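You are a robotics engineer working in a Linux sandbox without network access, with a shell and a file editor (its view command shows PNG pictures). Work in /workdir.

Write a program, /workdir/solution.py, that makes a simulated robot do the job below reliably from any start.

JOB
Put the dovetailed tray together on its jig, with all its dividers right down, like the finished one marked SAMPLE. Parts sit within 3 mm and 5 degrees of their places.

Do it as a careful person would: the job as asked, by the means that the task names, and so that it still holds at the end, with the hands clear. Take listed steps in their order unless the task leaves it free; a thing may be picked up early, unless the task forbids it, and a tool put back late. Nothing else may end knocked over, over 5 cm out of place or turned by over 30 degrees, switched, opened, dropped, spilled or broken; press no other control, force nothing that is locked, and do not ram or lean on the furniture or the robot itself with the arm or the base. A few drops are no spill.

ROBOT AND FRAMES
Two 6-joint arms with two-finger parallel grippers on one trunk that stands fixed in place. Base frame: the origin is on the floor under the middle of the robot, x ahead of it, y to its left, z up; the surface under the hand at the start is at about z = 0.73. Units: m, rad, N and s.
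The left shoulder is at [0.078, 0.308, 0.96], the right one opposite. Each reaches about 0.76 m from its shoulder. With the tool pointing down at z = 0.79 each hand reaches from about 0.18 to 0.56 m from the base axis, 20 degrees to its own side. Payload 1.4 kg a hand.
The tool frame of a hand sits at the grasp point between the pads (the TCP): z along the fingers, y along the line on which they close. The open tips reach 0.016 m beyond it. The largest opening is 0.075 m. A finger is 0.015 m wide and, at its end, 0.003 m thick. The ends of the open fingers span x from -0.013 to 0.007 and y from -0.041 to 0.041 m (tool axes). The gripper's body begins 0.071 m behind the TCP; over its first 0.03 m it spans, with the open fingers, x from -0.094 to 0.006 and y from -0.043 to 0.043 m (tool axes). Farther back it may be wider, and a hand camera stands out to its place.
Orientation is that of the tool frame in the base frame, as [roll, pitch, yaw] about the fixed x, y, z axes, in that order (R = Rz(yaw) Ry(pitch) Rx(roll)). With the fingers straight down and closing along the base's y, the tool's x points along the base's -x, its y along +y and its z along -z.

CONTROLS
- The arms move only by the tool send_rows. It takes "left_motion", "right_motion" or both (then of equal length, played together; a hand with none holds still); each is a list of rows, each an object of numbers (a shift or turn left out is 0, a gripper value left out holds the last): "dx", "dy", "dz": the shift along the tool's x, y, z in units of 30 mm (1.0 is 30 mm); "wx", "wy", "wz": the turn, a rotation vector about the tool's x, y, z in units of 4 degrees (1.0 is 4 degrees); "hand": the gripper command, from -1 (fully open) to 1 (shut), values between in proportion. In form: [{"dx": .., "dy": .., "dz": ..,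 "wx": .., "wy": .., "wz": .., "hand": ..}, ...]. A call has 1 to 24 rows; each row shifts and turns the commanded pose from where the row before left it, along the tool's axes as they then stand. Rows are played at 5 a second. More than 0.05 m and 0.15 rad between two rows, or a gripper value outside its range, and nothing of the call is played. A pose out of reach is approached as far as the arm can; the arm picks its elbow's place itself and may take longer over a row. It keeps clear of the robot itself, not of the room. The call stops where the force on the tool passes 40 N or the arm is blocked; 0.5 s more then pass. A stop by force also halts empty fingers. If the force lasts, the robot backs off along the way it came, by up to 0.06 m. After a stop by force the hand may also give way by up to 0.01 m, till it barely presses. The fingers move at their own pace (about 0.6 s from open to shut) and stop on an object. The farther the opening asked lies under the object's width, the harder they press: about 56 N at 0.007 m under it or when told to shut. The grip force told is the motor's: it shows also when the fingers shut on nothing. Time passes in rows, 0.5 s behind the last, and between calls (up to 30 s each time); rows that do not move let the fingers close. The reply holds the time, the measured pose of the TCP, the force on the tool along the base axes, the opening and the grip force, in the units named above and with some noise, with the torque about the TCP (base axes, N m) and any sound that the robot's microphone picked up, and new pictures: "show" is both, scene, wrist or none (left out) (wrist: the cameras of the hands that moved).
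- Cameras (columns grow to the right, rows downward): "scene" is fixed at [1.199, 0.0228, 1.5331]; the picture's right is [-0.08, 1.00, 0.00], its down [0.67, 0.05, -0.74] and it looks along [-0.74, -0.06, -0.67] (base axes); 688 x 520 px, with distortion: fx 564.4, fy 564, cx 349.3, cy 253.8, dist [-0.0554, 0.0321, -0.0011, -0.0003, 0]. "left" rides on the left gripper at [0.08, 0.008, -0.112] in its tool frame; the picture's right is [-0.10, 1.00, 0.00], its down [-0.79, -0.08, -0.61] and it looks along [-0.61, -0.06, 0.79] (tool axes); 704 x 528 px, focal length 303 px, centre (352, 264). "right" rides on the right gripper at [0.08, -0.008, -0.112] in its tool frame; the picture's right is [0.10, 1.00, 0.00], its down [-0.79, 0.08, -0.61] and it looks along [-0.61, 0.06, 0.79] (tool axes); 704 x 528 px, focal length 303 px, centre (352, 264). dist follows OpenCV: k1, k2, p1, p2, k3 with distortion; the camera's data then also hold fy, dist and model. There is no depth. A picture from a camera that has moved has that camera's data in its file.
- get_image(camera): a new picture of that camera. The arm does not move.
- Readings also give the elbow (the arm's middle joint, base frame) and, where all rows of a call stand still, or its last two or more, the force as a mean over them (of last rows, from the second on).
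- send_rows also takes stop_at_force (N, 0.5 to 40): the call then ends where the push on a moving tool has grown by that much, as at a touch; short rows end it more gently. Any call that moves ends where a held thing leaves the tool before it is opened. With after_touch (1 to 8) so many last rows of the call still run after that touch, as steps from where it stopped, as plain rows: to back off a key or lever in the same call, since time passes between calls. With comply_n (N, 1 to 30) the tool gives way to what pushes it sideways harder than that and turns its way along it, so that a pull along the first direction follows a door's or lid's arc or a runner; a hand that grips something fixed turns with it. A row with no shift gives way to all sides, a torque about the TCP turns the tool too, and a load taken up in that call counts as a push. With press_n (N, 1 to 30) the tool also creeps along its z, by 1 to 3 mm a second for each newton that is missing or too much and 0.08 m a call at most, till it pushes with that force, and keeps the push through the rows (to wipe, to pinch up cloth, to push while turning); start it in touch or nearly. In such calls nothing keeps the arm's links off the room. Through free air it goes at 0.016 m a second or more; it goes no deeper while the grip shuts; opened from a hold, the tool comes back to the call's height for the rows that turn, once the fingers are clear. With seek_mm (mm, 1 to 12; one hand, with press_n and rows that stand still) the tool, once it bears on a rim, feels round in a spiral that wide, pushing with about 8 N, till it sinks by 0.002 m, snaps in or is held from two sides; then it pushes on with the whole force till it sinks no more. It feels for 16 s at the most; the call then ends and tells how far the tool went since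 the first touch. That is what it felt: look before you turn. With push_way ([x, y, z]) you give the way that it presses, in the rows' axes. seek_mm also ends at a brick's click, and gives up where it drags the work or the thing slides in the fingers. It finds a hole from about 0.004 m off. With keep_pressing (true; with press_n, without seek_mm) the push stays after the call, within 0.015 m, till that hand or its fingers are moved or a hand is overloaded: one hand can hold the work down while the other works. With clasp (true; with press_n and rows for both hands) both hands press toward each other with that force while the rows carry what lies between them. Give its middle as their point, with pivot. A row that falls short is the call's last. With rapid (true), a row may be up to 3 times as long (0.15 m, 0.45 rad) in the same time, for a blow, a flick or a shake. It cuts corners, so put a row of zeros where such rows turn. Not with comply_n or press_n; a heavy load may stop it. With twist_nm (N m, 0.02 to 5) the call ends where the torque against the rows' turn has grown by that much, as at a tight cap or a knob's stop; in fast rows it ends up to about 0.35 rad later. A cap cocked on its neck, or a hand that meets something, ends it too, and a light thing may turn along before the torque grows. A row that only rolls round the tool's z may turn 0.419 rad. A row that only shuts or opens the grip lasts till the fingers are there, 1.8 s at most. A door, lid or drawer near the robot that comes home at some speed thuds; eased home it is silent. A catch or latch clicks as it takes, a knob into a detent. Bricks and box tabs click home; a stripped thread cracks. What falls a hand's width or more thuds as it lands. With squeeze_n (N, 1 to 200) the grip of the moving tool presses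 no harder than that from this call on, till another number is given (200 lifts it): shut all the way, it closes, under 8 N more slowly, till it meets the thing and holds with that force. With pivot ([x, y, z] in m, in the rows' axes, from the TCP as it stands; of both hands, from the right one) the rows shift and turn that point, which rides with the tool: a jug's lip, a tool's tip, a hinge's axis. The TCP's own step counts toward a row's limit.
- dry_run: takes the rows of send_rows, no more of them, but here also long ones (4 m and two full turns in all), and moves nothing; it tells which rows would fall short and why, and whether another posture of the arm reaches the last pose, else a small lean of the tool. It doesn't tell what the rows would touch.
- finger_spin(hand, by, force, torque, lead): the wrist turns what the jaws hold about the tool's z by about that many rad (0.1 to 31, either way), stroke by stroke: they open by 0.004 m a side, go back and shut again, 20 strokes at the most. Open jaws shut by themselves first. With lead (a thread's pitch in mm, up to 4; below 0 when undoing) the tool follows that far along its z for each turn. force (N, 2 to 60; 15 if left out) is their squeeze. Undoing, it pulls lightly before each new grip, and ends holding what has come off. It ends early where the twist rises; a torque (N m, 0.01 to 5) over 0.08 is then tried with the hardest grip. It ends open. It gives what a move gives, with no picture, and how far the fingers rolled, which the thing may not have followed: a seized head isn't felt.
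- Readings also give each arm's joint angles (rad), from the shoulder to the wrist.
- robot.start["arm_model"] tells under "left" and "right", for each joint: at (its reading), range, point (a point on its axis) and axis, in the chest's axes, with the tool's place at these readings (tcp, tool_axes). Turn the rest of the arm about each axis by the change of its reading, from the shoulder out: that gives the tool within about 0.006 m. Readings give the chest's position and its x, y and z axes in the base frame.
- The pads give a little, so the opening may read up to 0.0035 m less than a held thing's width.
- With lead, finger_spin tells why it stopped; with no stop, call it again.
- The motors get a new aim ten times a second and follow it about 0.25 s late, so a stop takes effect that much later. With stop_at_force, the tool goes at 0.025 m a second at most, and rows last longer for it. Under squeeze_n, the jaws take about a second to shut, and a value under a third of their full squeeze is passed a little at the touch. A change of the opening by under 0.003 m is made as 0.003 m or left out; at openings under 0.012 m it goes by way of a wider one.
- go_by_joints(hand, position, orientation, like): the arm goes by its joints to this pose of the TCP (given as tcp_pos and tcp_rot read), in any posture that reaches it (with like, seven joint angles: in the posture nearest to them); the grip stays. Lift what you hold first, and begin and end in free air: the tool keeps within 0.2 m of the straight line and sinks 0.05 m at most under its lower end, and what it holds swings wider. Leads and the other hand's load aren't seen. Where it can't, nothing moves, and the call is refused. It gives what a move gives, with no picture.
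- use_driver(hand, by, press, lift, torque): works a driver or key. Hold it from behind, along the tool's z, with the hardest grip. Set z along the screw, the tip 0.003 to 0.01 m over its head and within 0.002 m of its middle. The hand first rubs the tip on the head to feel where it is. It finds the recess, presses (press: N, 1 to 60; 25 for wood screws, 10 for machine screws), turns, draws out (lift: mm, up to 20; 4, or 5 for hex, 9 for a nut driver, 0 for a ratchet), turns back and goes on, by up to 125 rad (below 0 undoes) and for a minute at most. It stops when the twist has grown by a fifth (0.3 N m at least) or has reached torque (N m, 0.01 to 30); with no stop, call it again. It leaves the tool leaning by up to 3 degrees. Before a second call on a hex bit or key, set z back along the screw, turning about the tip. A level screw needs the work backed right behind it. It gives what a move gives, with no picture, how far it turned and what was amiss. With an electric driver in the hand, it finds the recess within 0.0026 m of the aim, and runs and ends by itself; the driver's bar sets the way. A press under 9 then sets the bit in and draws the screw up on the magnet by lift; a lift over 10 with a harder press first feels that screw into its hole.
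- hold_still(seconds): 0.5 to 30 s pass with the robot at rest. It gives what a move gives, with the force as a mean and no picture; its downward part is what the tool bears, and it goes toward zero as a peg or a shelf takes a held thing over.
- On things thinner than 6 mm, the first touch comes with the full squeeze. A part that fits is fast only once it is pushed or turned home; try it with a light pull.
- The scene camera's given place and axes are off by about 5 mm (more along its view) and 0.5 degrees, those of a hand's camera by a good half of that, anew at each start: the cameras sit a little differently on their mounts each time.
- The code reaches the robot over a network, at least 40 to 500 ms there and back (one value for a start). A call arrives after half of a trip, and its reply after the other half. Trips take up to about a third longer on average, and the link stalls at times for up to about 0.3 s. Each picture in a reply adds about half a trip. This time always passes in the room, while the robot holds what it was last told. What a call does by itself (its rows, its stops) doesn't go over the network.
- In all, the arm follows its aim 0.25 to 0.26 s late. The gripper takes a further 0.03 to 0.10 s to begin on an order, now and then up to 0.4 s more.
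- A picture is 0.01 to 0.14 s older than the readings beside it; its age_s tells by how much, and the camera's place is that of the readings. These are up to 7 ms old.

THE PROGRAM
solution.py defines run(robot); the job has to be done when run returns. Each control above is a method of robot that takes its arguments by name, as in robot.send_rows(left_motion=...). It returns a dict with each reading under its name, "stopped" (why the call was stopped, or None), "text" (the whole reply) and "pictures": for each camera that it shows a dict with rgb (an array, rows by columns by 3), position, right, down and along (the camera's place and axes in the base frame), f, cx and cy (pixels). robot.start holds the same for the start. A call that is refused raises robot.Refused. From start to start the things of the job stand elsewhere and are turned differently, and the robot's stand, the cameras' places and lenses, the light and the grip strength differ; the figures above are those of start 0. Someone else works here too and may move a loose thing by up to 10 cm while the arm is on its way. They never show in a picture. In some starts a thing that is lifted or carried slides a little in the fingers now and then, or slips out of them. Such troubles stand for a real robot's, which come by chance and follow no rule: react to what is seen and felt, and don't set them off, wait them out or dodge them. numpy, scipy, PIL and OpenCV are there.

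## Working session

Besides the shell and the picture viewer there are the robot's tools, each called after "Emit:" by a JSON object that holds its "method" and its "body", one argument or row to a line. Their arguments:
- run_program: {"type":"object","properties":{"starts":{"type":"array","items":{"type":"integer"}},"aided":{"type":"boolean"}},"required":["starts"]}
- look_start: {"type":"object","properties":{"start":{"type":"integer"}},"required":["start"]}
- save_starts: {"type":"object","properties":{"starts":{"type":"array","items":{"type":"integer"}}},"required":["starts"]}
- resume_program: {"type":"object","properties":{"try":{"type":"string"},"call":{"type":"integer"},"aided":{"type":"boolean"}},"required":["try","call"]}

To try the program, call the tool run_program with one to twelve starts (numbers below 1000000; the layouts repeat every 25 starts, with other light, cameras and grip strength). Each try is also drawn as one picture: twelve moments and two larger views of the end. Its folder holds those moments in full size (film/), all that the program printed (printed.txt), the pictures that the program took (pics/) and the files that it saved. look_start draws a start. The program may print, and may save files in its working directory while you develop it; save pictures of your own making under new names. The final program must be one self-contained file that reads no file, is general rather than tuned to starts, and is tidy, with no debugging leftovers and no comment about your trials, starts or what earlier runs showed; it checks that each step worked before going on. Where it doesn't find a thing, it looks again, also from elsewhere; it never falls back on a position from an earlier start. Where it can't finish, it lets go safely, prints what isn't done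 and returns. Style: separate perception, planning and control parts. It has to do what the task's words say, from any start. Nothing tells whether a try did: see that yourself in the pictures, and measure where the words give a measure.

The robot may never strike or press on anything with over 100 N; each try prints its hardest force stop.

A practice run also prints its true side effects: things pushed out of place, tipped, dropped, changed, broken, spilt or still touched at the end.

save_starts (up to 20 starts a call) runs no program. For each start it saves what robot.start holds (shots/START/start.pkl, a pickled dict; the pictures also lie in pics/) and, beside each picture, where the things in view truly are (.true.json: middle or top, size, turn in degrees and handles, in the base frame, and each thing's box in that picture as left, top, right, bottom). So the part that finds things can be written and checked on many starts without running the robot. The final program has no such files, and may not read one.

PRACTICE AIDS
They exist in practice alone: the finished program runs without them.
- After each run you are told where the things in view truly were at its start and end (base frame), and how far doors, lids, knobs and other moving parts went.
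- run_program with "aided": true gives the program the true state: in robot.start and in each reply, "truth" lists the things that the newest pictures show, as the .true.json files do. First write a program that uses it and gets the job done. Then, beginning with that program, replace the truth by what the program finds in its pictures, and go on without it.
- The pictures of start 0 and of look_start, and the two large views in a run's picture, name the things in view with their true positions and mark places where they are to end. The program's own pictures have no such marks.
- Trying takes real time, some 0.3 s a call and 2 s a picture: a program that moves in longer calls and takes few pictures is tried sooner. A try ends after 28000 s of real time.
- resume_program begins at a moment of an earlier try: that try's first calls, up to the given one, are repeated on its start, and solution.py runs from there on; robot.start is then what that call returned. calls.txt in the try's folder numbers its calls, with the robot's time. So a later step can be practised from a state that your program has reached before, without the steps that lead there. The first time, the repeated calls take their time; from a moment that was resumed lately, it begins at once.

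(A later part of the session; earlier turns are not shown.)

```bash
cd /workdir && cat src/e_world.py
```

```text
from d_kinematics import *


# ============================================================================
# Perception: what is where
# ============================================================================

TABLE_HEIGHT = 0.73
TRAVEL_HEIGHT = 82 * MM  # over the board, for the lowest point of a hand or its load
GOOD, FAIR, POOR = 0.7, 0.5, 0.4  # shares of the predicted edges that a picture bears out

# How closely a part keeps to where it is expected ...
IN_RACK = spread((2, 0.5, 0.2), (2, 0.3, 0.5))
IN_SEAT = spread((0.3, 0.3, 0.1), (0.5, 0.1, 0.15))
IN_HAND = spread((0.6, 0.4, 0.6), (0.6, 0.4, 0.3))
STANDING = spread((4, 4, 0.3), (1, 0.2, 3))
UNSURE = spread((5, 5, 5), (5, 3, 4))
# ... and how far off it is looked for when it isn't there.
SLID = spread((15, 0.4, 15), (0.5, 15, 0.3))
STUCK = spread((0.3, 0.3, 44), (1, 8, 0.2))
TIPPED = spread((0.3, 0.3, 8), (15, 3, 0.2))
STRAYED = spread((10, 10, 20), (15, 8, 6))
BERTHED = spread((25, 6, 3), (6, 3, 6))  # how far off a berth a part still counts as standing there


class Part(Frame):
    """A loose part, expected at `rest` within `play`. One that is lost has no parent and keeps its last pose."""

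    def __init__(self, kind, local, parent):
        super().__init__(local, parent, kind.shape)
        self.kind, self.seat = kind, None
        self.rest, self.play = local, IN_RACK

    def expect(self, parent, play, rest=None):
        self.attach(parent)
        self.rest, self.play = self.local if rest is None else rest, play

    def hold(self, tool):
        """Expects the part to stay in a hand."""
        self.attach(tool)
        self.expect(tool, UNSURE if edgewise(self.local) else IN_HAND, between_pads(self.local))


class Hand:
    """The camera of a hand, and the tool and its solids as that camera sees them."""

    def __init__(self, start, name):
        self.camera = Frame(camera_pose(start["pictures"][name]))
        self.tool = Frame(inverse(self.camera.local) @ read_tool(start, name), self.camera)
        self.nominal = self.tool.local
        self.fingers = [Frame(np.eye(4), self.tool, shape) for shape in FINGER_SHAPES]
        carriages = [Frame(np.eye(4), finger, shape) for finger, shape in zip(self.fingers, CARRIAGE_SHAPES)]
        self.solids = self.fingers + carriages + [Frame(np.eye(4), self.tool, PALM_SHAPE)]
        self.held = None
        self.sightings = 0

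    def move(self, tool, opening):
        self.camera.local = tool @ inverse(self.tool.local)
        for finger, sign in zip(self.fingers, (1, -1)):
            finger.local = shift(y=sign * opening / 2)


def edgewise(local):
    """Whether a part at a pose in a hand is held by its edges instead of its faces."""
    return abs(local[1, 2]) > abs(local[1, 1])


def between_pads(local):
    """The pose nearest to a held part's that lies flat between the pads, if it is held by its faces."""
    if edgewise(local):
        return local
    along = unit(local[:3, 0] * (1, 0, 1))
    through = np.array([0.0, math.copysign(1, local[1, 1]), 0.0])
    return pose(local[:3, 3] * (1, 0, 1), np.column_stack([along, through, np.cross(along, through)]))


def upright(place, height=None):
    """The upright pose nearest to one, at its own or at another height."""
    return shift(*place[:2, 3], place[2, 3] if height is None else height) @ spin(z=heading(place))


class World:
    """The jig, its parts and the two hands, kept up to date from pictures."""

    def __init__(self, start):
        self.jig = Frame(shift(0.5, 0, TABLE_HEIGHT + BOARD_HEIGHT))
        self.bottom = Frame(np.eye(4), self.jig, BOTTOM_SHAPE)
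        self.fixtures = [Frame(np.eye(4), self.jig, shape) for shape in JIG_SHAPES] + [self.bottom]
        self.parts = [Part(kind, slot, self.jig) for kind, slot in SLOTS]
        self.hands = {name: Hand(start, name) for name in HANDS}
        self.scene_camera = Frame(camera_pose(start["pictures"]["scene"]))
        self.overseen = False  # whether the scene camera has found the jig

    def resting(self, but=None):
        return self.fixtures + [part for part in self.parts if part.rides_on(self.jig) and part is not but]

    def bodies(self):
        solids = [solid for hand in self.hands.values() for solid in hand.solids]
        return self.fixtures + [part for part in self.parts if part.parent] + solids

    def ceiling(self):
        """The height above which a hand and its load clear everything on the table."""
        tops = [apply(part.world, part.shape.corners)[:, 2].max() - self.jig.world[2, 3] if part.parent else 0.11
                for part in self.parts if part.rides_on(self.jig) or not part.parent]
        return self.jig.world[2, 3] + max(TRAVEL_HEIGHT, max(tops) + 14 * MM)

    def seated(self, name):
        return next((part for part in self.parts if part.seat and part.seat.name == name), None)

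    def vacant(self):
        return [seat for seat in SEATS if not self.seated(seat.name)]

    def pinned(self, part):
        """Whether parts of a later kind already hold a part in its seat."""
        later = SEATS[[seat.kind for seat in SEATS].index(part.kind):]
        return bool(part.seat) and any(self.seated(seat.name) for seat in later if seat.kind is not part.kind)

    def lose(self, part):
        """Gives up knowing where a part is, unless a hand or later parts hold it."""
        if part.rides_on(self.jig) and not self.pinned(part):
            part.seat = None
            part.attach(None)

    def berthed(self, part):
        place = inverse(self.jig.world) @ part.world
        return any((np.abs(offset(berth.spot, place)) < BERTHED).all() for berth in berths(part.kind))

    def strays(self):
        """The parts that lie about, the highest first."""
        found = [part for part in self.parts if part.rides_on(self.jig) and not part.seat and not self.berthed(part)]
        return sorted(found, key=lambda part: -apply(part.world, part.shape.corners)[:, 2].mean())

    def in_seat_frame(self, part, seat):
        return inverse(self.bottom.world @ seat.spot) @ part.world

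    def awaits(self, seat, part):
        """Whether a seat is due to be filled, and a stray part is already in its mouth the right way round."""
        if part.seat or not part.parent or self.seated(seat.name) or not part.kind is seat.kind is self.vacant()[0].kind:
            return False
        upper = shift(z=0.7 * part.kind.height)
        place = inverse(upper) @ self.in_seat_frame(part, seat) @ upper
        near = (np.abs(place[:3, 3]) < (5 * MM, 5 * MM, seat.kind.sink - 4 * MM)).all()
        return near and place[2, 2] > 0.95 and (place[0, 0] > 0 or part.kind.reversible)

    def seat_pose(self, seat):
        """Where a seat is, given how the parts that form it stand."""
        if not seat.hosts:
            return self.bottom.world @ seat.spot
        mouths = []
        for name, sign in zip(seat.hosts, (-1, 1)):
            host = self.seated(name)
            mouth = apply(seat.spot, (sign * seat.kind.length / 2, 0, seat.kind.sink))
            mouths.append(apply(host.local @ inverse(host.seat.spot), mouth))
        middle, along = (mouths[0] + mouths[1]) / 2, mouths[1] - mouths[0]
        return self.bottom.world @ shift(middle[0], middle[1], FLOOR) @ spin(z=math.atan2(along[1], along[0]))

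    def find_jig(self, picture, camera, camera_spread):
        """Searches a picture for the jig; True if it is found."""
        view, guess, given = View(picture, camera), self.jig.local, camera.local
        things, bodies = self.resting(), self.bodies()
        span = spread((150, 200, 15), (0, 0, 20)) + camera_spread
        best = (FAIR, guess, given)
        for move in search(view, view.outline(bodies, things), guess, span, tries=30000, keep=4):
            level = upright(move @ guess, TABLE_HEIGHT + BOARD_HEIGHT)
            self.jig.local, camera.local = level, level @ inverse(move @ guess) @ given
            beliefs = {self.jig: (level, spread((50, 50, 1), (0.05, 0.05, 10))), camera: (given, camera_spread)}
            support = fit([view], bodies, beliefs, (8, 6, 4, 3, 2, 2), things).support(*things)
            if support > best[0]:
                best = (support, self.jig.local, camera.local)
        dev.say(f"  find jig {best[0]:.2f}", best[1][:3, 3].round(4), round(heading(best[1]), 4))  #DEV
        _, self.jig.local, camera.local = best
        return best[0] > FAIR

    def oversee(self, picture):
        """Finds the jig in a picture of the scene camera, if it shows it."""
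        self.overseen = self.find_jig(picture, self.scene_camera, spread(5, 0.5))
        return self.overseen

    def learn_mount(self, name, picture):
        """Finds from the fingers' outline how the camera sits on its hand; False if they don't stand out."""
        hand = self.hands[name]
        view = View(picture, hand.camera)
        beliefs = {hand.tool: (hand.nominal, spread(3, 0.3))}
        evidence = fit([view], self.bodies(), beliefs, (14, 12, 10, 8, 6, 4, 3, 2, 2), only=hand.fingers)
        dev.seen(name, [view], evidence, "mount")  #DEV
        if evidence.support(*hand.fingers) < GOOD:
            hand.tool.local = hand.nominal
        return hand.tool.local is not hand.nominal

    def _locate_hand(self, view, name, doubted):
        """Fits a hand's camera to the jig, what rests on it, and a part held out to it; False if they don't show."""
        hand, other = self.hands[name], self.hands[OTHER[name]]
        bodies, expected = self.bodies(), hand.camera.local
        marks = self.resting() + ([other.held, *other.fingers] if other.held else [])

        def fit_from(guess, reaches):
            hand.camera.local = guess
            evidence = fit([view], bodies, {hand.camera: (expected, spread(10, 3))}, reaches, marks)
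            return evidence.support(*marks) * evidence.amount(*marks) ** 0.2, evidence, hand.camera.local

        fits = [fit_from(expected, (8, 5, 3))]
        if fits[0][1].support(*marks) < GOOD and doubted in marks:
            marks.remove(doubted)
            fits = [fit_from(expected, (8, 5, 3))]
        if fits[0][1].support(*marks) < GOOD or hand.sightings < 2:
            hand.camera.local = expected
            wrist = hand.tool.world @ shift(-0.04, 0, -0.2)
            span = spread(12, 8) if hand.sightings < 2 else spread(8, 3)
            fits += [fit_from(inverse(move) @ expected, (7, 5, 3, 2))
                     for move in search(view, view.outline(bodies, marks), wrist, span, tries=8000, keep=3)]
        _, evidence, found = max(fits, key=lambda candidate: candidate[0])
        seen = evidence.support(*marks) > POOR and evidence.amount(*marks) > 25
        hand.camera.local = found if seen else expected
        hand.sightings += seen
        if not seen: dev.seen("", [view], evidence, "lost")  #DEV
        return seen

    def _sightings(self, views, part, place, pivot, span, **effort):
        """Local poses within a span of a place at which one of the pictures seems to show a part."""
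        part.put(place)
        return [inverse(part.parent.world) @ move @ place for view in views
                for move in search(view, view.outline(self.bodies(), [part]), pivot, span, **effort)]

    def _weigh(self, views, part, guess, belief, reaches=(5, 3, 2)):
        """Fits a part from a guess; returns the merit and the support of the result, and the local pose."""
        part.local = guess
        evidence = fit(views, self.bodies(), {part: belief}, reaches, [part])
        return evidence.merit(part), evidence.support(part), part.local

    def _review(self, views, part, span, lead):
        """Keeps a part where it is expected, unless the pictures show it elsewhere by a clear lead."""
        held, play = not part.rides_on(self.jig), np.minimum(span, UNSURE)
        last = part.local if held else part.rest @ nudge(np.clip(offset(part.rest, part.local), -span, span))
        expected, guesses = last if held else part.rest, [last]
        merit, support, kept = self._weigh(views, part, expected, (part.rest, part.play), (4, 3, 2))
        if support < GOOD:
            place = part.parent.world @ expected
            guesses += self._sightings(views, part, place, part.parent.world if held else place, span, keep=2)
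        best = max((self._weigh(views, part, guess, (between_pads(guess) if held else guess, play))
                    for guess in guesses), key=lambda candidate: candidate[0])
        dev.say(f"    review {merit:.1f}/{support:.2f} other {best[0]:.1f}/{best[1]:.2f} {dev.vec(offset(kept, best[2]))}")  #DEV
        part.local = kept
        if best[0] > merit + lead * (abs(merit) + 30) and best[1] > POOR:
            dev.say("  !! moved", dev.vec(offset(part.rest, best[2])))  #DEV
            part.local = best[2]
            if held:
                part.hold(part.parent)
            else:
                part.expect(part.parent, play)

    def keepsake(self, name, picture):
        """A view from where a hand's camera stands now, to be used after the hand has moved on."""
        hand = self.hands[name]
        solids = [Frame(solid.world, None, solid.shape) for solid in hand.solids]
        return View(picture, Frame(hand.camera.world), foreground=solids)

    def seek(self, part, views, failures):
        """Looks in several views for a lost part, however it lies; the wider and the less strictly, the more failures."""
        kind, others = part.kind, self.resting()
        middle, last = shift(z=kind.height / 2), part.world
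        clues = [Clues(view, others, np.r_[last[:2, 3], TABLE_HEIGHT + 0.05]) for view in views]

        def weigh(place, reaches):
            part.put(place)
            evidence = fit(views, others + [part], {part: (part.local, spread(8, 12))}, reaches, [part])
            solid = [(part.shape, part.world)]
            gap = min(clearance(solid, others), lowest(solid) - TABLE_HEIGHT)
            doubt = 6 * max(0.0, abs(gap) / MM - 1.5)  # it neither floats nor lies inside something
            return evidence.merit(part) - doubt, evidence.support(part), part.world

        def best(candidates, count):
            return sorted(candidates, key=lambda candidate: -candidate[0])[:count]

        half = np.array([kind.length, kind.thickness, kind.height]) / 2
        places = [place @ inverse(middle) for place in search_plank(clues, last, half, TABLE_HEIGHT, 1.7 ** failures)]
        found = [weigh(place, (6, 4)) for place in [last] + places]
        dev.say("    first", [f"{m:.0f}/{s:.2f}" for m, s, _ in best(found, 16)])  #DEV
        flips = [middle @ spin(*axis) @ inverse(middle) for axis in np.eye(4)[:, :3] * math.pi]
        found = [weigh(place @ flip, (5, 3, 2)) for _, _, place in best(found, 4) for flip in flips]
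        dev.say("    flips", [f"{m:.0f}/{s:.2f}" for m, s, _ in found])  #DEV
        merit, support, place = weigh(best(found, 1)[0][2], (4, 3, 2, 2))
        dev.say(f"  !! seek {part.kind.name} {merit:.1f}/{support:.2f}", dev.vec(offset(last, place)))  #DEV
        dev.sought(self, part, views, others, globals())  #DEV
        if merit > 40 and support > max(FAIR, GOOD - 0.1 * failures):
            part.put(place @ flips[1] if kind is END and place[2, 2] < 0 else place)
            part.expect(self.bottom, UNSURE)
        else:
            part.put(last)

    def track(self, name, picture, overview=None, doubted=None, span=STRAYED):
        """Updates a hand's true pose and the parts in view; None if the picture doesn't show the jig.

        An overview from the scene camera adds a second sight of the held part, or of a doubted one,
        which is looked for within a span.
        """
        hand = self.hands[name]
        views, expected = [View(picture, hand.camera)], hand.camera.local
        if not self._locate_hand(views[0], name, doubted):
            return None
        part = doubted or hand.held
        if overview and self.overseen:
            views.append(View(overview, self.scene_camera, 3.0, [part]))
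        if doubted:
            self._review(views, part, span, 0.08)
        elif overview:
            self._review(views, part, STRAYED if edgewise(part.local) else SLID, 0.15)
        beliefs = {part: (part.rest, part.play) for part in self.parts if part.parent}
        beliefs[self.bottom] = (np.eye(4), spread((0.5, 0.5, 0.05), (0.03, 0.03, 0.2)))
        beliefs[hand.camera] = (expected, spread(10, 3))
        evidence = fit(views, self.bodies(), beliefs, (3, 2, 2))
        dev.seen(name, views, evidence, "")  #DEV
        return evidence
```

```bash
cd /workdir && cat src/f_plan.py src/g_arm.py
```

```text
from e_world import *


# ============================================================================
# Planning: grasps, set-downs and routes
# ============================================================================

JAW_ROOM = 20 * MM      # how much wider than a part the fingers open round it
RELEASE_ROOM = 14 * MM  # and to let it go
STANDOFF = 45 * MM      # from how far they come straight in
HALTS = (STANDOFF, 22 * MM)
FINGERTIP = np.array([-2, 0, 16]) * MM
UP = np.array([0.0, 0.0, 1.0])
HOME = {hand: shift(0.3, y, 0.9) @ spin(y=math.pi) for hand, y in zip(HANDS, (0.42, -0.42))}

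# The tool's pose in a part's frame, the jaws' opening, and the side from which they come, in that frame too.
Grasp = namedtuple("Grasp", "tool opening away cost")
# A place for a part, its lean there, and how far above that it is let go.
Stop = namedtuple("Stop", "pose lean short cost")
Leg = namedtuple("Leg", "hand grasp stop cost")


def backed_off(grasp, distance=STANDOFF):
    return shift(*grasp.away * distance) @ grasp.tool


def manner(hand, grasp):
    """What grips that are much alike have in common."""
    return hand, *np.round(grasp.tool[:3, :3].ravel() * 0.9), round(grasp.tool[0, 3] / 0.04)


def overhang(kind, along):
    """Cost of gripping a part away from its middle."""
    return along ** 2 * kind.length * kind.thickness * 1e5


def grasps(kind):
    """Pinches on the two faces, along the top edge and tilted within the part's plane."""
    found = []
    for along in (0, -36, -44, 41, -76, -86):
        if abs(along) * MM > kind.length / 2 - 15 * MM:
            continue
        for facing, tilt, depth in itertools.product((0, math.pi), range(-14, 43, 7), (13, 9)):
            tool = spin(z=facing) @ shift(along * MM, 0, kind.height - depth * MM) @ spin(y=math.pi - tilt * DEG)
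            cost = overhang(kind, along * MM) + ((tilt - 14) / 30) ** 2
            cost += 0.3 * (depth < 13) + 0.5 * (along > 0) + 1.5 * (tilt > 35)
            found.append(Grasp(tool @ shift(x=3 * MM), kind.thickness + JAW_ROOM, UP, cost))
    return found


def any_grasps(kind):
    """All ways to take a fallen part: by its faces from any edge, or by its long edges from either face."""
    end, middle, found = kind.length / 2, kind.height / 2, []
    entries = [(shift(sign * end, 0, middle) @ spin(y=sign * math.pi / 2), False) for sign in (-1, 1)]
    for along, quarter in itertools.product((0, -40 * MM, 40 * MM, 20 * MM - end, end - 20 * MM), range(4)):
        surface = shift(z=kind.thickness / 2 if quarter % 2 else middle)
        entries.append((shift(along, 0, middle) @ spin(x=quarter * math.pi / 2) @ surface, quarter % 2))
    jaws = ((JAW_ROOM, 0.0, 0.0), (10 * MM, 0.0, 0.7), (12 * MM, 3.5 * MM, 1.2), (12 * MM, -3.5 * MM, 1.2))
    for (entry, edgewise), facing, tilt, (room, aside, tightness), shallow in itertools.product(
            entries, (0, math.pi), range(-28, 43, 14), jaws, range(3)):
        depth = (kind.thickness + 6 * MM, kind.thickness, 0.7 * kind.thickness) if edgewise else np.r_[27, 18, 11] * MM
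        tool = entry @ spin(z=facing) @ shift(0, aside, -depth[shallow]) @ spin(y=math.pi - tilt * DEG)
        cost = overhang(kind, entry[0, 3]) / 2 + ((tilt - 7) / 35) ** 2 + tightness + 0.5 * shallow ** 2
        width = kind.height if edgewise else kind.thickness
        found.append(Grasp(tool @ shift(*-FINGERTIP), width + room, entry[:3, 2], cost))
    return found


def meeting_poses(kind, point):
    """Poses of a part about a point in the air, at which it may pass from hand to hand."""
    return [shift(*point) @ spin(z=yaw * DEG) @ spin(y=pitch * DEG) @ spin(x=roll * DEG) @ shift(z=-kind.height / 2)
            for yaw in range(0, 360, 30) for pitch in (0, -30, 30) for roll in range(0, 360, 30)]


def arrival(stop):
    """The pose in which a part is let go at a stop."""
    return stop.pose @ shift(z=stop.short - SIDE.sink) @ spin(x=stop.lean) @ shift(z=SIDE.sink)


class Planner:
    """Chooses which part goes to a seat, and by which hands and grasps."""

    def __init__(self, world, calibrations):
        self.world, self.calibrations = world, calibrations
        self.mishaps = Counter()  # of each hand, and of each manner of gripping, at the present step

    @contextlib.contextmanager
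    def trying(self, choice):
        """Counts a mishap against a choice, unless the step that rests on it runs to its end."""
        self.mishaps[choice] += 1
        yield
        self.mishaps[choice] -= 1

    def strain(self, hand, tool, exact=False):
        """Cost of working at a pose and above it: it grows toward the end of the arm's reach."""
        calibration = self.calibrations[hand]
        model, least = calibration if exact else calibration.kinematics, 1.0
        for lift in (0.0, 0.06):
            least = min(least, calibration.kinematics.margin(model.inverse(shift(z=lift) @ tool)))
            if least < (0.06 if exact else 0.02):
                return math.inf
        return 40 * max(0.0, 0.28 - least) ** 2 / max(0.5, min(1.0, least / 0.15))

    def _crowding(self, part, tool, opening):
        """Cost of the nearness of a hand to the table and to things other than a part."""
        solids = gripper_solids(tool, opening)
        gap = min(clearance(solids, self.world.resting(but=part)), lowest(solids) - TABLE_HEIGHT)
        return math.inf if gap < 2 * MM else max(0.0, 5 - gap / MM) / 4

    def _effort(self, hand, part, tool, opening=None):
        """Cost of having a hand round a part at a pose of the tool: its strain, and its nearness to other things."""
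        cost = self.strain(hand, tool, exact=True)
        return cost if cost == math.inf else cost + self._crowding(part, tool, opening or part.kind.thickness + JAW_ROOM)

    def best_leg(self, part, start, stops, tries=12):
        """The cheapest way to carry a part from a pose to one of some stops in one grip, or None."""
        rough = []
        for hand, grasp in itertools.product(HANDS, grasps(part.kind)):
            cost = self.mishaps[hand] + grasp.cost + self.strain(hand, start @ grasp.tool)
            if cost < math.inf:
                rough += [Leg(hand, grasp, stop, cost + stop.cost + self.strain(hand, arrival(stop) @ grasp.tool))
                          for stop in stops]
        best, checked = None, 0
        for leg in sorted(rough, key=lambda leg: leg.cost):
            if leg.cost == math.inf or checked >= tries or (best and leg.cost > best.cost + 0.5):
                break
            cost = self.mishaps[leg.hand] + leg.grasp.cost + leg.stop.cost
            for place in (start, arrival(leg.stop)):
                if cost < math.inf:
                    cost += self._effort(leg.hand, part, place @ leg.grasp.tool)
            if cost < math.inf:
                checked += 1
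                if not best or cost < best.cost:
                    best = leg._replace(cost=cost)
        return best

    def stops_at(self, seat):
        """The ways to leave a part in a seat; a side that is hard to reach may go in leaning toward the robot."""
        place = self.world.seat_pose(seat)
        if seat.kind is SIDE:
            toward_robot = -math.copysign(1, place[:2, 1] @ -place[:2, 3])
            return [Stop(place, toward_robot * degrees * DEG, short * MM, (degrees / 6) ** 2)
                    for degrees, short in ((0, 0), (3, 0), (6, 0), (9, 2), (12, 3.5), (15, 4.5))]
        return [Stop(place @ spin(z=flip), 0.0, short * MM, short / 20)
                for flip in ((0, math.pi) if seat.kind.reversible else (0,)) for short in (0, 8, 16)]

    def free_berths(self, part):
        """The berths in which a part would touch nothing but what it stands on."""
        others = [body for body in self.world.resting(but=part) if body is not self.world.bottom]
        loose = [body for body in others if body in self.world.parts]
        return [berth for berth in berths(part.kind) if 3.5 * MM < clearance(
            [(part.shape, self.world.jig.world @ berth.spot)], loose if berth.depth else others)]

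    def route(self, seat, parts):
        """The part for a seat and the legs that take it there, or None."""
        stops, routes = self.stops_at(seat), []
        for part in parts:
            leg = self.best_leg(part, part.world, stops)
            if leg:
                routes.append((leg.cost, part, [leg]))
        if min((route[0] for route in routes), default=math.inf) > 4:
            for berth in [berth for berth in self.free_berths(parts[0]) if not berth.depth and berth.cost < 2]:
                place = self.world.jig.world @ berth.spot
                second = self.best_leg(parts[0], place, stops, tries=4)
                for part in parts if second else ():
                    first = self.best_leg(part, part.world, [Stop(place, 0.0, 0.0, berth.cost)], tries=4)
                    if first:
                        routes.append((2 + first.cost + second.cost, part, [first, second]))
        return min(routes, key=lambda route: route[0])[1:] if routes else None

    def refuges(self, hand, part, tool):
        """Free berths where a hand can stand a part, the best first, given its tool's pose in the part's frame."""
        found = []
        for berth in self.free_berths(part) if tool[2, 2] < -0.5 else ():
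            place = self.world.jig.world @ berth.spot @ tool
            looking_back = 1 + place[0, 0]
            found.append((berth.cost + 2 * looking_back + self._effort(hand, part, place), berth))
        return [berth for cost, berth in sorted(found, key=lambda refuge: refuge[0]) if cost < math.inf]

    def _pass_clear(self, hand, kind, place, held, grasp):
        """Whether the other hand can come to take a part held out at a place, and this one then leave."""
        for mover, moving, standing in ((OTHER[hand], grasp, held), (hand, held, grasp)):
            model = self.calibrations[mover].kinematics
            tools = [place @ backed_off(moving, share * STANDOFF) for share in (0, 0.5, 1)]
            tools += map(model.forward, np.linspace(model.inverse(tools[-1]), model.inverse(HOME[mover]), 16)[1:8])
            others = [Frame(at, None, shape) for shape, at in gripper_solids(place @ standing.tool, standing.opening)]
            for i, tool in enumerate(tools):
                obstacles = others + [Frame(place, None, kind.shape)] * (i > 1)
                if clearance(gripper_solids(tool, moving.opening), obstacles, 20 * MM) < (7 if i < 3 else 15) * MM:
                    return False
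        return True

    def hand_over(self, hand, part, held, twice=False):
        """The leg by which the other hand best takes a held part, so as to stand it up or, `twice`, to pass it back."""
        kind, taker, side = part.kind, OTHER[hand], 1 if hand == "left" else -1
        offers = [grasp for grasp in any_grasps(kind) if grasp.cost < 1.2 and abs(grasp.away[1]) > 0.5] if twice \
            else [grasp for grasp in grasps(kind) if grasp.cost < 1.5]
        body = [Frame(at, None, shape) for shape, at in gripper_solids(held.tool, held.opening)]
        offers = [grasp for grasp in offers if clearance(gripper_solids(grasp.tool, grasp.opening), body) > 7 * MM]
        legs = []
        for place in meeting_poses(kind, (0.42, self.world.jig.world[1, 3] / 2, self.world.ceiling() + 0.11)):
            tool = place @ held.tool
            cost = self.strain(hand, tool) + 2 * (1 + tool[2, 2]) ** 2 if tool[2, 2] < 0.1 else math.inf
            for grasp in offers if cost < 3 else ():
                other = place @ grasp.tool
                if other[2, 2] < 0.1 and side * (other[1, 2] - tool[1, 2]) > 0.6:
                    leg = Leg(taker, grasp, Stop(place, 0.0, 0.0, 0.0), cost + grasp.cost + self.mishaps[manner(taker, grasp)])
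                    legs.append(leg._replace(cost=leg.cost + self.strain(taker, other) + 2 * (1 + other[2, 2]) ** 2))
        tried = []
        for leg in sorted(legs, key=lambda leg: leg.cost)[:40]:
            if leg.cost < 8 and id(leg.grasp) not in tried and self._pass_clear(hand, kind, leg.stop.pose, held, leg.grasp):
                if self.hand_over(taker, part, leg.grasp) if twice else self.refuges(taker, part, leg.grasp.tool):
                    return leg
                tried.append(id(leg.grasp))
        return None

    def rescue(self, part):
        """The leg by which a hand best picks up a fallen part, or None."""
        legs, place = [], part.world
        for grasp in any_grasps(part.kind):
            tool = place @ grasp.tool
            if tool[2, 2] < -0.3 and place[2, :3] @ grasp.away > 0.2:
                cost = grasp.cost + 2 * (1 + tool[2, 2]) ** 2
                costs = [cost + self.strain(hand, tool) for hand in HANDS]
                if min(costs) < math.inf:
                    room = max(self._crowding(part, place @ backed_off(grasp, distance), grasp.opening)
                               for distance in (2.5 * MM, 20 * MM, STANDOFF))
                    legs += [Leg(hand, grasp, None, cost + room) for hand, cost in zip(HANDS, costs)]
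        best, tried = None, set()
        for leg in sorted(legs, key=lambda leg: leg.cost):
            if leg.cost == math.inf or best and leg.cost > best.cost:
                break
            if manner(leg.hand, leg.grasp) not in tried and self.strain(leg.hand, place @ leg.grasp.tool, exact=True) < math.inf:
                tried.add(manner(leg.hand, leg.grasp))
                cost = leg.cost + 1.5 * self.mishaps[manner(leg.hand, leg.grasp)] + self._onward(leg.hand, part, leg.grasp)
                if cost < (best.cost if best else math.inf):
                    best = leg._replace(cost=cost)
        dev.say("    rescue legs", sum(leg.cost < math.inf for leg in legs), "tried", len(tried))  #DEV
        return best

    def _onward(self, hand, part, grasp):
        """Cost of standing a part up once it is held in some way."""
        if self.refuges(hand, part, grasp.tool):
            return 0.0
        for cost, twice in ((1.0, False), (4.0, True)):
            leg = self.hand_over(hand, part, grasp, twice)
            if leg:
                return cost + leg.cost / 2
        return math.inf

    def pressure_point(self, part):
        """The hand that best presses on a part's top edge, and its tool's pose in the part's frame."""
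        choices = []
        for hand, grasp, lean in itertools.product(HANDS, grasps(part.kind), (0, -15, 15, -30, 30)):
            tip = shift(grasp.tool[0, 3], 0, part.kind.height) @ spin(x=lean * DEG)
            tool = tip @ pose(rotation=grasp.tool[:3, :3]) @ shift(*-FINGERTIP)
            cost = grasp.cost + (lean / 20) ** 2
            if cost < min((choice[0] for choice in choices), default=math.inf):
                choices.append((cost + self.strain(hand, part.world @ tool, exact=True), hand, tool))
        return min(choices, key=lambda choice: choice[0])[1:]

    def lookout(self, hand, point, yaw=0.0, tilt=15 * DEG):
        """A pose of the tool, as near as the arm gets, from which a hand's camera overlooks a point."""
        x, y, _ = point - self.calibrations[hand].kinematics.points[SWING]
        facing = shift(*point[:2], TABLE_HEIGHT + 0.15) @ spin(z=math.atan2(y, x))
        for back in np.arange(0.0, 0.3, 0.02):
            tool = facing @ shift(x=-0.08 - back) @ spin(z=yaw) @ spin(y=math.pi - tilt - 1.5 * back)
            if self.strain(hand, tool, exact=True) < 1:
                break
        return tool
from f_plan import *


# ============================================================================
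# Control: moving a soft arm whose joints stick
# ============================================================================

STIFFNESS = np.array([60.0, 52.0, 50.0, 4.5, 5.5, 5.5])         # N m per rad
FRICTION = np.array([8.0, 25.0, 13.0, 14.0, 13.0, 11.0]) * 1e-3  # how far a joint's aim has to lead it (rad)
DRIFT = np.array([0.7, 1.0, 1.0, 1.2, 1.0, 1.0]) * 1e-3          # how far the middle of that band wanders (rad)
SCATTER = np.array([1.8, 4.5, 6.0, 4.0, 2.5, 2.5]) * 1e-3        # how far a joint tends to miss (rad)
BACKLASH = np.array([3.0, 0.8, 0.3, 1.5, 1.4, 0.7]) * 1e-3       # how far a motor turns before its joint does (rad)
OPEN = 0.075


class Interrupted(Exception):
    """A move ended before its last row."""


class Friction:
    """Learns the middle and the half width of the band within which each joint stays put."""

    def __init__(self):
        self.band = np.column_stack([np.zeros(6), FRICTION])
        self.variance = np.array([np.diag([6 * d, 0.3 * f]) ** 2 for d, f in zip(DRIFT, FRICTION)])

    def lead(self, way):
        return self.band[:, 0] + way * self.band[:, 1]

    def learn(self, way, lag, travel):
        for joint, usual in enumerate(FRICTION):
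            self.variance[joint] += np.diag([(1 + 3 * min(travel, 1)) * DRIFT[joint], 0.04 * usual]) ** 2
            if way[joint]:
                sense, variance = np.array([1, way[joint]]), self.variance[joint]
                doubt = sense @ variance @ sense + SCATTER[joint] ** 2
                surprise = np.clip(lag[joint] - sense @ self.band[joint], -2.5 * doubt ** 0.5, 2.5 * doubt ** 0.5)
                self.band[joint] += variance @ sense / doubt * surprise
                self.band[joint, 1] = np.clip(self.band[joint, 1], 0.4 * usual, 2 * usual)
                self.variance[joint] -= np.outer(variance @ sense, sense @ variance) / doubt


class Arm:
    """Drives one arm joint by joint, making up for its friction and its softness.

    A push is a list of (force in the base frame, point in the tool's frame) that the tool is to exert.
    """

    def __init__(self, robot, name):
        self.robot, self.name = robot, name
        self.kinematics = Kinematics(robot.start, name)
        self.calibration = Calibration(self.kinematics)
        self.friction = Friction()
        self.lens = apply(inverse(read_tool(robot.start, name)), robot.start["pictures"][name]["position"])
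        self.burden = []
        self.urge = np.zeros(6)
        self.q = self.aim = self.kinematics.read(robot.start, name)
        self._take(robot.start)

    def _take(self, reply):
        self.reply = reply
        self.motors = self.kinematics.read(reply, self.name)
        self.q = np.clip(self.q, self.motors - BACKLASH, self.motors + BACKLASH)
        self.opening = reply[self.name + "_grip_width"]

    @property
    def tool(self):
        return self.calibration.forward(self.q)

    def _strain(self, q, push=()):
        """How far the aims have to lie beyond the joints to bear the load and to exert a push."""
        tool, points, axes = self.kinematics.chain(q)
        torque = sum(np.cross(axes, apply(tool, point) - points) @ force for force, point in [*self.burden, *push])
        return torque / STIFFNESS - np.eye(6)[SHOULDER] * 0.03 * (self._stretch(q) - 0.25)

    def _stretch(self, q):
        points = self.kinematics.chain(q)[1]
        return np.linalg.norm((points[PITCH] - points[SHOULDER])[:2])

    def _drag(self, q):
        """Each joint's friction as a share of its usual one; the shoulder's grows as the arm stretches."""
        return 1 + np.eye(6)[SHOULDER] * 1.75 * (self._stretch(q) - 0.4)

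    def _learn(self, way, travel):
        self.friction.learn(way * self._drag(self.q), self.aim - self.q - self._strain(self.q), travel)

    def aim_for(self, q, way=0, push=()):
        return q + self.friction.lead(way * self._drag(q)) + self._strain(q, push)

    def jump(self, q):
        """Goes through free air by an absolute command, so that the rows start from a known aim again."""
        target = self.kinematics.forward(q)
        self._take(self.robot.go_by_joints(hand=self.name, position=target[:3, 3].tolist(),
                                           orientation=Rotation.from_matrix(target[:3, :3]).as_euler("xyz").tolist(),
                                           like=np.insert(q, 2, 0.0).tolist()))
        self.aim = q

    def play(self, aims, opening=None):
        """Sends joint aims as rows."""
        rows, last = [], self.kinematics.forward(self.aim)
        for aim in aims:
            aim = np.clip(aim, *self.kinematics.limits.T)
            aim[ELBOW] = max(aim[ELBOW], self.kinematics.straight + 0.1)
            step = offset(last, self.kinematics.forward(aim))
            count = int(max(np.linalg.norm(step[:3]) / 0.045, np.linalg.norm(step[3:]) / 0.135)) + 1
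            for q in np.linspace(self.aim, aim, count + 1)[1:]:
                target = self.kinematics.forward(q)
                step, last = offset(last, target) / spread(30, 4), target
                rows.append(dict(zip(("dx", "dy", "dz", "wx", "wy", "wz"), step.tolist())))
                if opening is not None:
                    rows[-1]["hand"] = float(np.clip(1 - 2 * opening / OPEN, -1, 1))
            self.aim = aim
        for first in range(0, len(rows), 24):
            self._take(self.robot.send_rows(**{self.name + "_motion": rows[first:first + 24]}))
            dev.log("play", self.name, self.aim.copy(), self.q.copy(), {k: v for k, v in self.reply.items() if k != "pictures"})  #DEV
            if self.reply["stopped"]:
                dev.say("STOPPED", first, len(rows), self.reply["stopped"])  #DEV
                self.aim = self.motors
                raise Interrupted(self.reply["stopped"])

    def wait(self):
        self._take(self.robot.hold_still(seconds=0.5))

    def picture(self):
        reply = self.robot.get_image(camera=self.name)
        dev.truth(reply)  #DEV
        return reply["pictures"][self.name]

    def at_rest(self, picture):
        """Whether the arm still stood for a picture where it was last read; if not, it is read anew."""
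        crept = np.linalg.norm(apply(read_tool(self.reply, self.name), self.lens) - picture["position"]) > 1.3 * MM
        if crept:
            dev.say("    crept")  #DEV
            self.wait()
        return not crept

    def grip(self, opening):
        """Lets the joints come to rest, then moves the fingers."""
        self.play([self.aim_for(self.q)] * 2)
        self.play([self.aim] * 4, opening)

    def follow(self, path, opening=None, free=True, push=()):
        """Moves along a list of joint angles, one row each. A move that may touch something teaches nothing."""
        start, aims = self.q, []
        way, anchor = np.zeros(6), self.q.copy()
        for i, q in enumerate(path):
            ahead = path[min(i + 1, len(path) - 1)]
            moving = np.abs(ahead - anchor) > 0.6 * SCATTER
            way = np.where(moving, np.sign(ahead - anchor), way)
            anchor = np.where(moving, q, anchor)
            aims.append(self.aim_for(q, way, push))
        self.play(aims + aims[-1:], opening)
        self.urge = np.zeros(6)
        if free:
            moved = np.abs(self.q - start)
            self._learn(way * (moved > 2 * SCATTER), moved.max())
        dev.say(f"  follow {self.name} n={len(path)} miss {dev.mr(self.q - path[-1])} F {self.reply[self.name + '_wrist_force']} mid {dev.mr(self.friction.band[:, 0])} half {dev.mr(self.friction.band[:, 1])}")  #DEV

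    def step(self, change, free=True, push=(), rows=1):
        """Moves some joints by small angles and lets the others rest; a joint that has stuck is urged on harder."""
        way, before = np.sign(change), self.q
        self.urge *= self.urge * way > 0
        aim = self.aim_for(self.q + change, 0.9 * way, push) + self.urge
        self.play([*np.linspace(self.aim, aim, rows + 1)[1:], aim])
        stuck = (self.q - before) * way < np.minimum(0.3 * np.abs(change), 0.001)
        self.urge = np.where(stuck, self.urge + way * SCATTER, 0 if free else self.urge)
        if free:
            self._learn(way, 0.0)
        dev.say(f"    step {dev.vec(change, [1000] * 6)} got {dev.vec(self.q - before, [1000] * 6)} urge {dev.mr(self.urge)} mid {dev.mr(self.friction.band[:, 0])} half {dev.mr(self.friction.band[:, 1])}")  #DEV

    def bear(self, pushes):
        """Exerts a series of pushes, one row each, from where the joints stand."""
        idle = self._strain(self.q)
        self.play([self.aim_for(self.q, np.clip((self._strain(self.q, push) - idle) / (0.5 * FRICTION), -1, 1), push)
                   for push in pushes])

    def line_to(self, goal, pace=8 * MM):
        """Joint angles along the straight line to given ones."""
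        a, b = self.kinematics.forward(self.q), self.kinematics.forward(goal)
        gap = offset(a, b)
        count = int(max(np.linalg.norm(gap[:3]), 0.2 * np.linalg.norm(gap[3:])) / pace) + 1
        return [self.kinematics.inverse(blend(a, b, (i + 1) / count)) for i in range(count - 1)] + [goal]

    def arc_to(self, goal, solids, height):
        """Joint angles that ease to given ones, raised at the shoulder where the tool's solids would pass too low."""
        span = np.abs(goal - self.q) * (16, 16, 12, 12, 12, 11)
        shares = np.linspace(0, 1, int(span.max()) + 3)[1:-1]
        path = []
        for share in (1 - np.cos(shares * math.pi)) / 4 + shares / 2:
            q = self.q + share * (goal - self.q)
            tool = self.calibration.forward(q)
            lacking = height - lowest([(shape, tool @ place) for shape, place in solids])
            q[SHOULDER] += max(0.0, lacking) / self.kinematics.jacobian(q)[2, SHOULDER]
            path.append(q)
        return path + [goal]

    def correction(self, error_of, joints=range(6)):
        """Joint changes that best undo an error, a function of the tool's pose that is given in tolerances.

        Each joint that moves adds its scatter, so the fewest and steadiest joints are used.
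        """
        tool = self.tool
        error = error_of(tool)
        effect = np.array([error_of(pose(tool[:3, 3] + c[:3], turn(c[3:]) @ tool[:3, :3])) - error
                           for c in self.kinematics.jacobian(self.q).T * 1e-3]).T / 1e-3
        leverage = (effect ** 2).sum(0)
        noise, doubt = leverage * SCATTER ** 2, leverage * 0.2 ** 2 + 1 / 0.05 ** 2
        best = (math.inf, np.zeros(6))
        for size in range(1, len(joints) + 1):
            for used in map(list, itertools.combinations(joints, size)):
                part = effect[:, used]
                change = np.linalg.solve(part.T @ part + np.diag(doubt[used]), -part.T @ error)
                cost = ((error + part @ change) ** 2).sum() + 0.3 * noise[used].sum() + doubt[used] @ change ** 2
                if cost < best[0]:
                    best = (cost, np.zeros(6))
                    best[1][used] = change
        return best[1]
```

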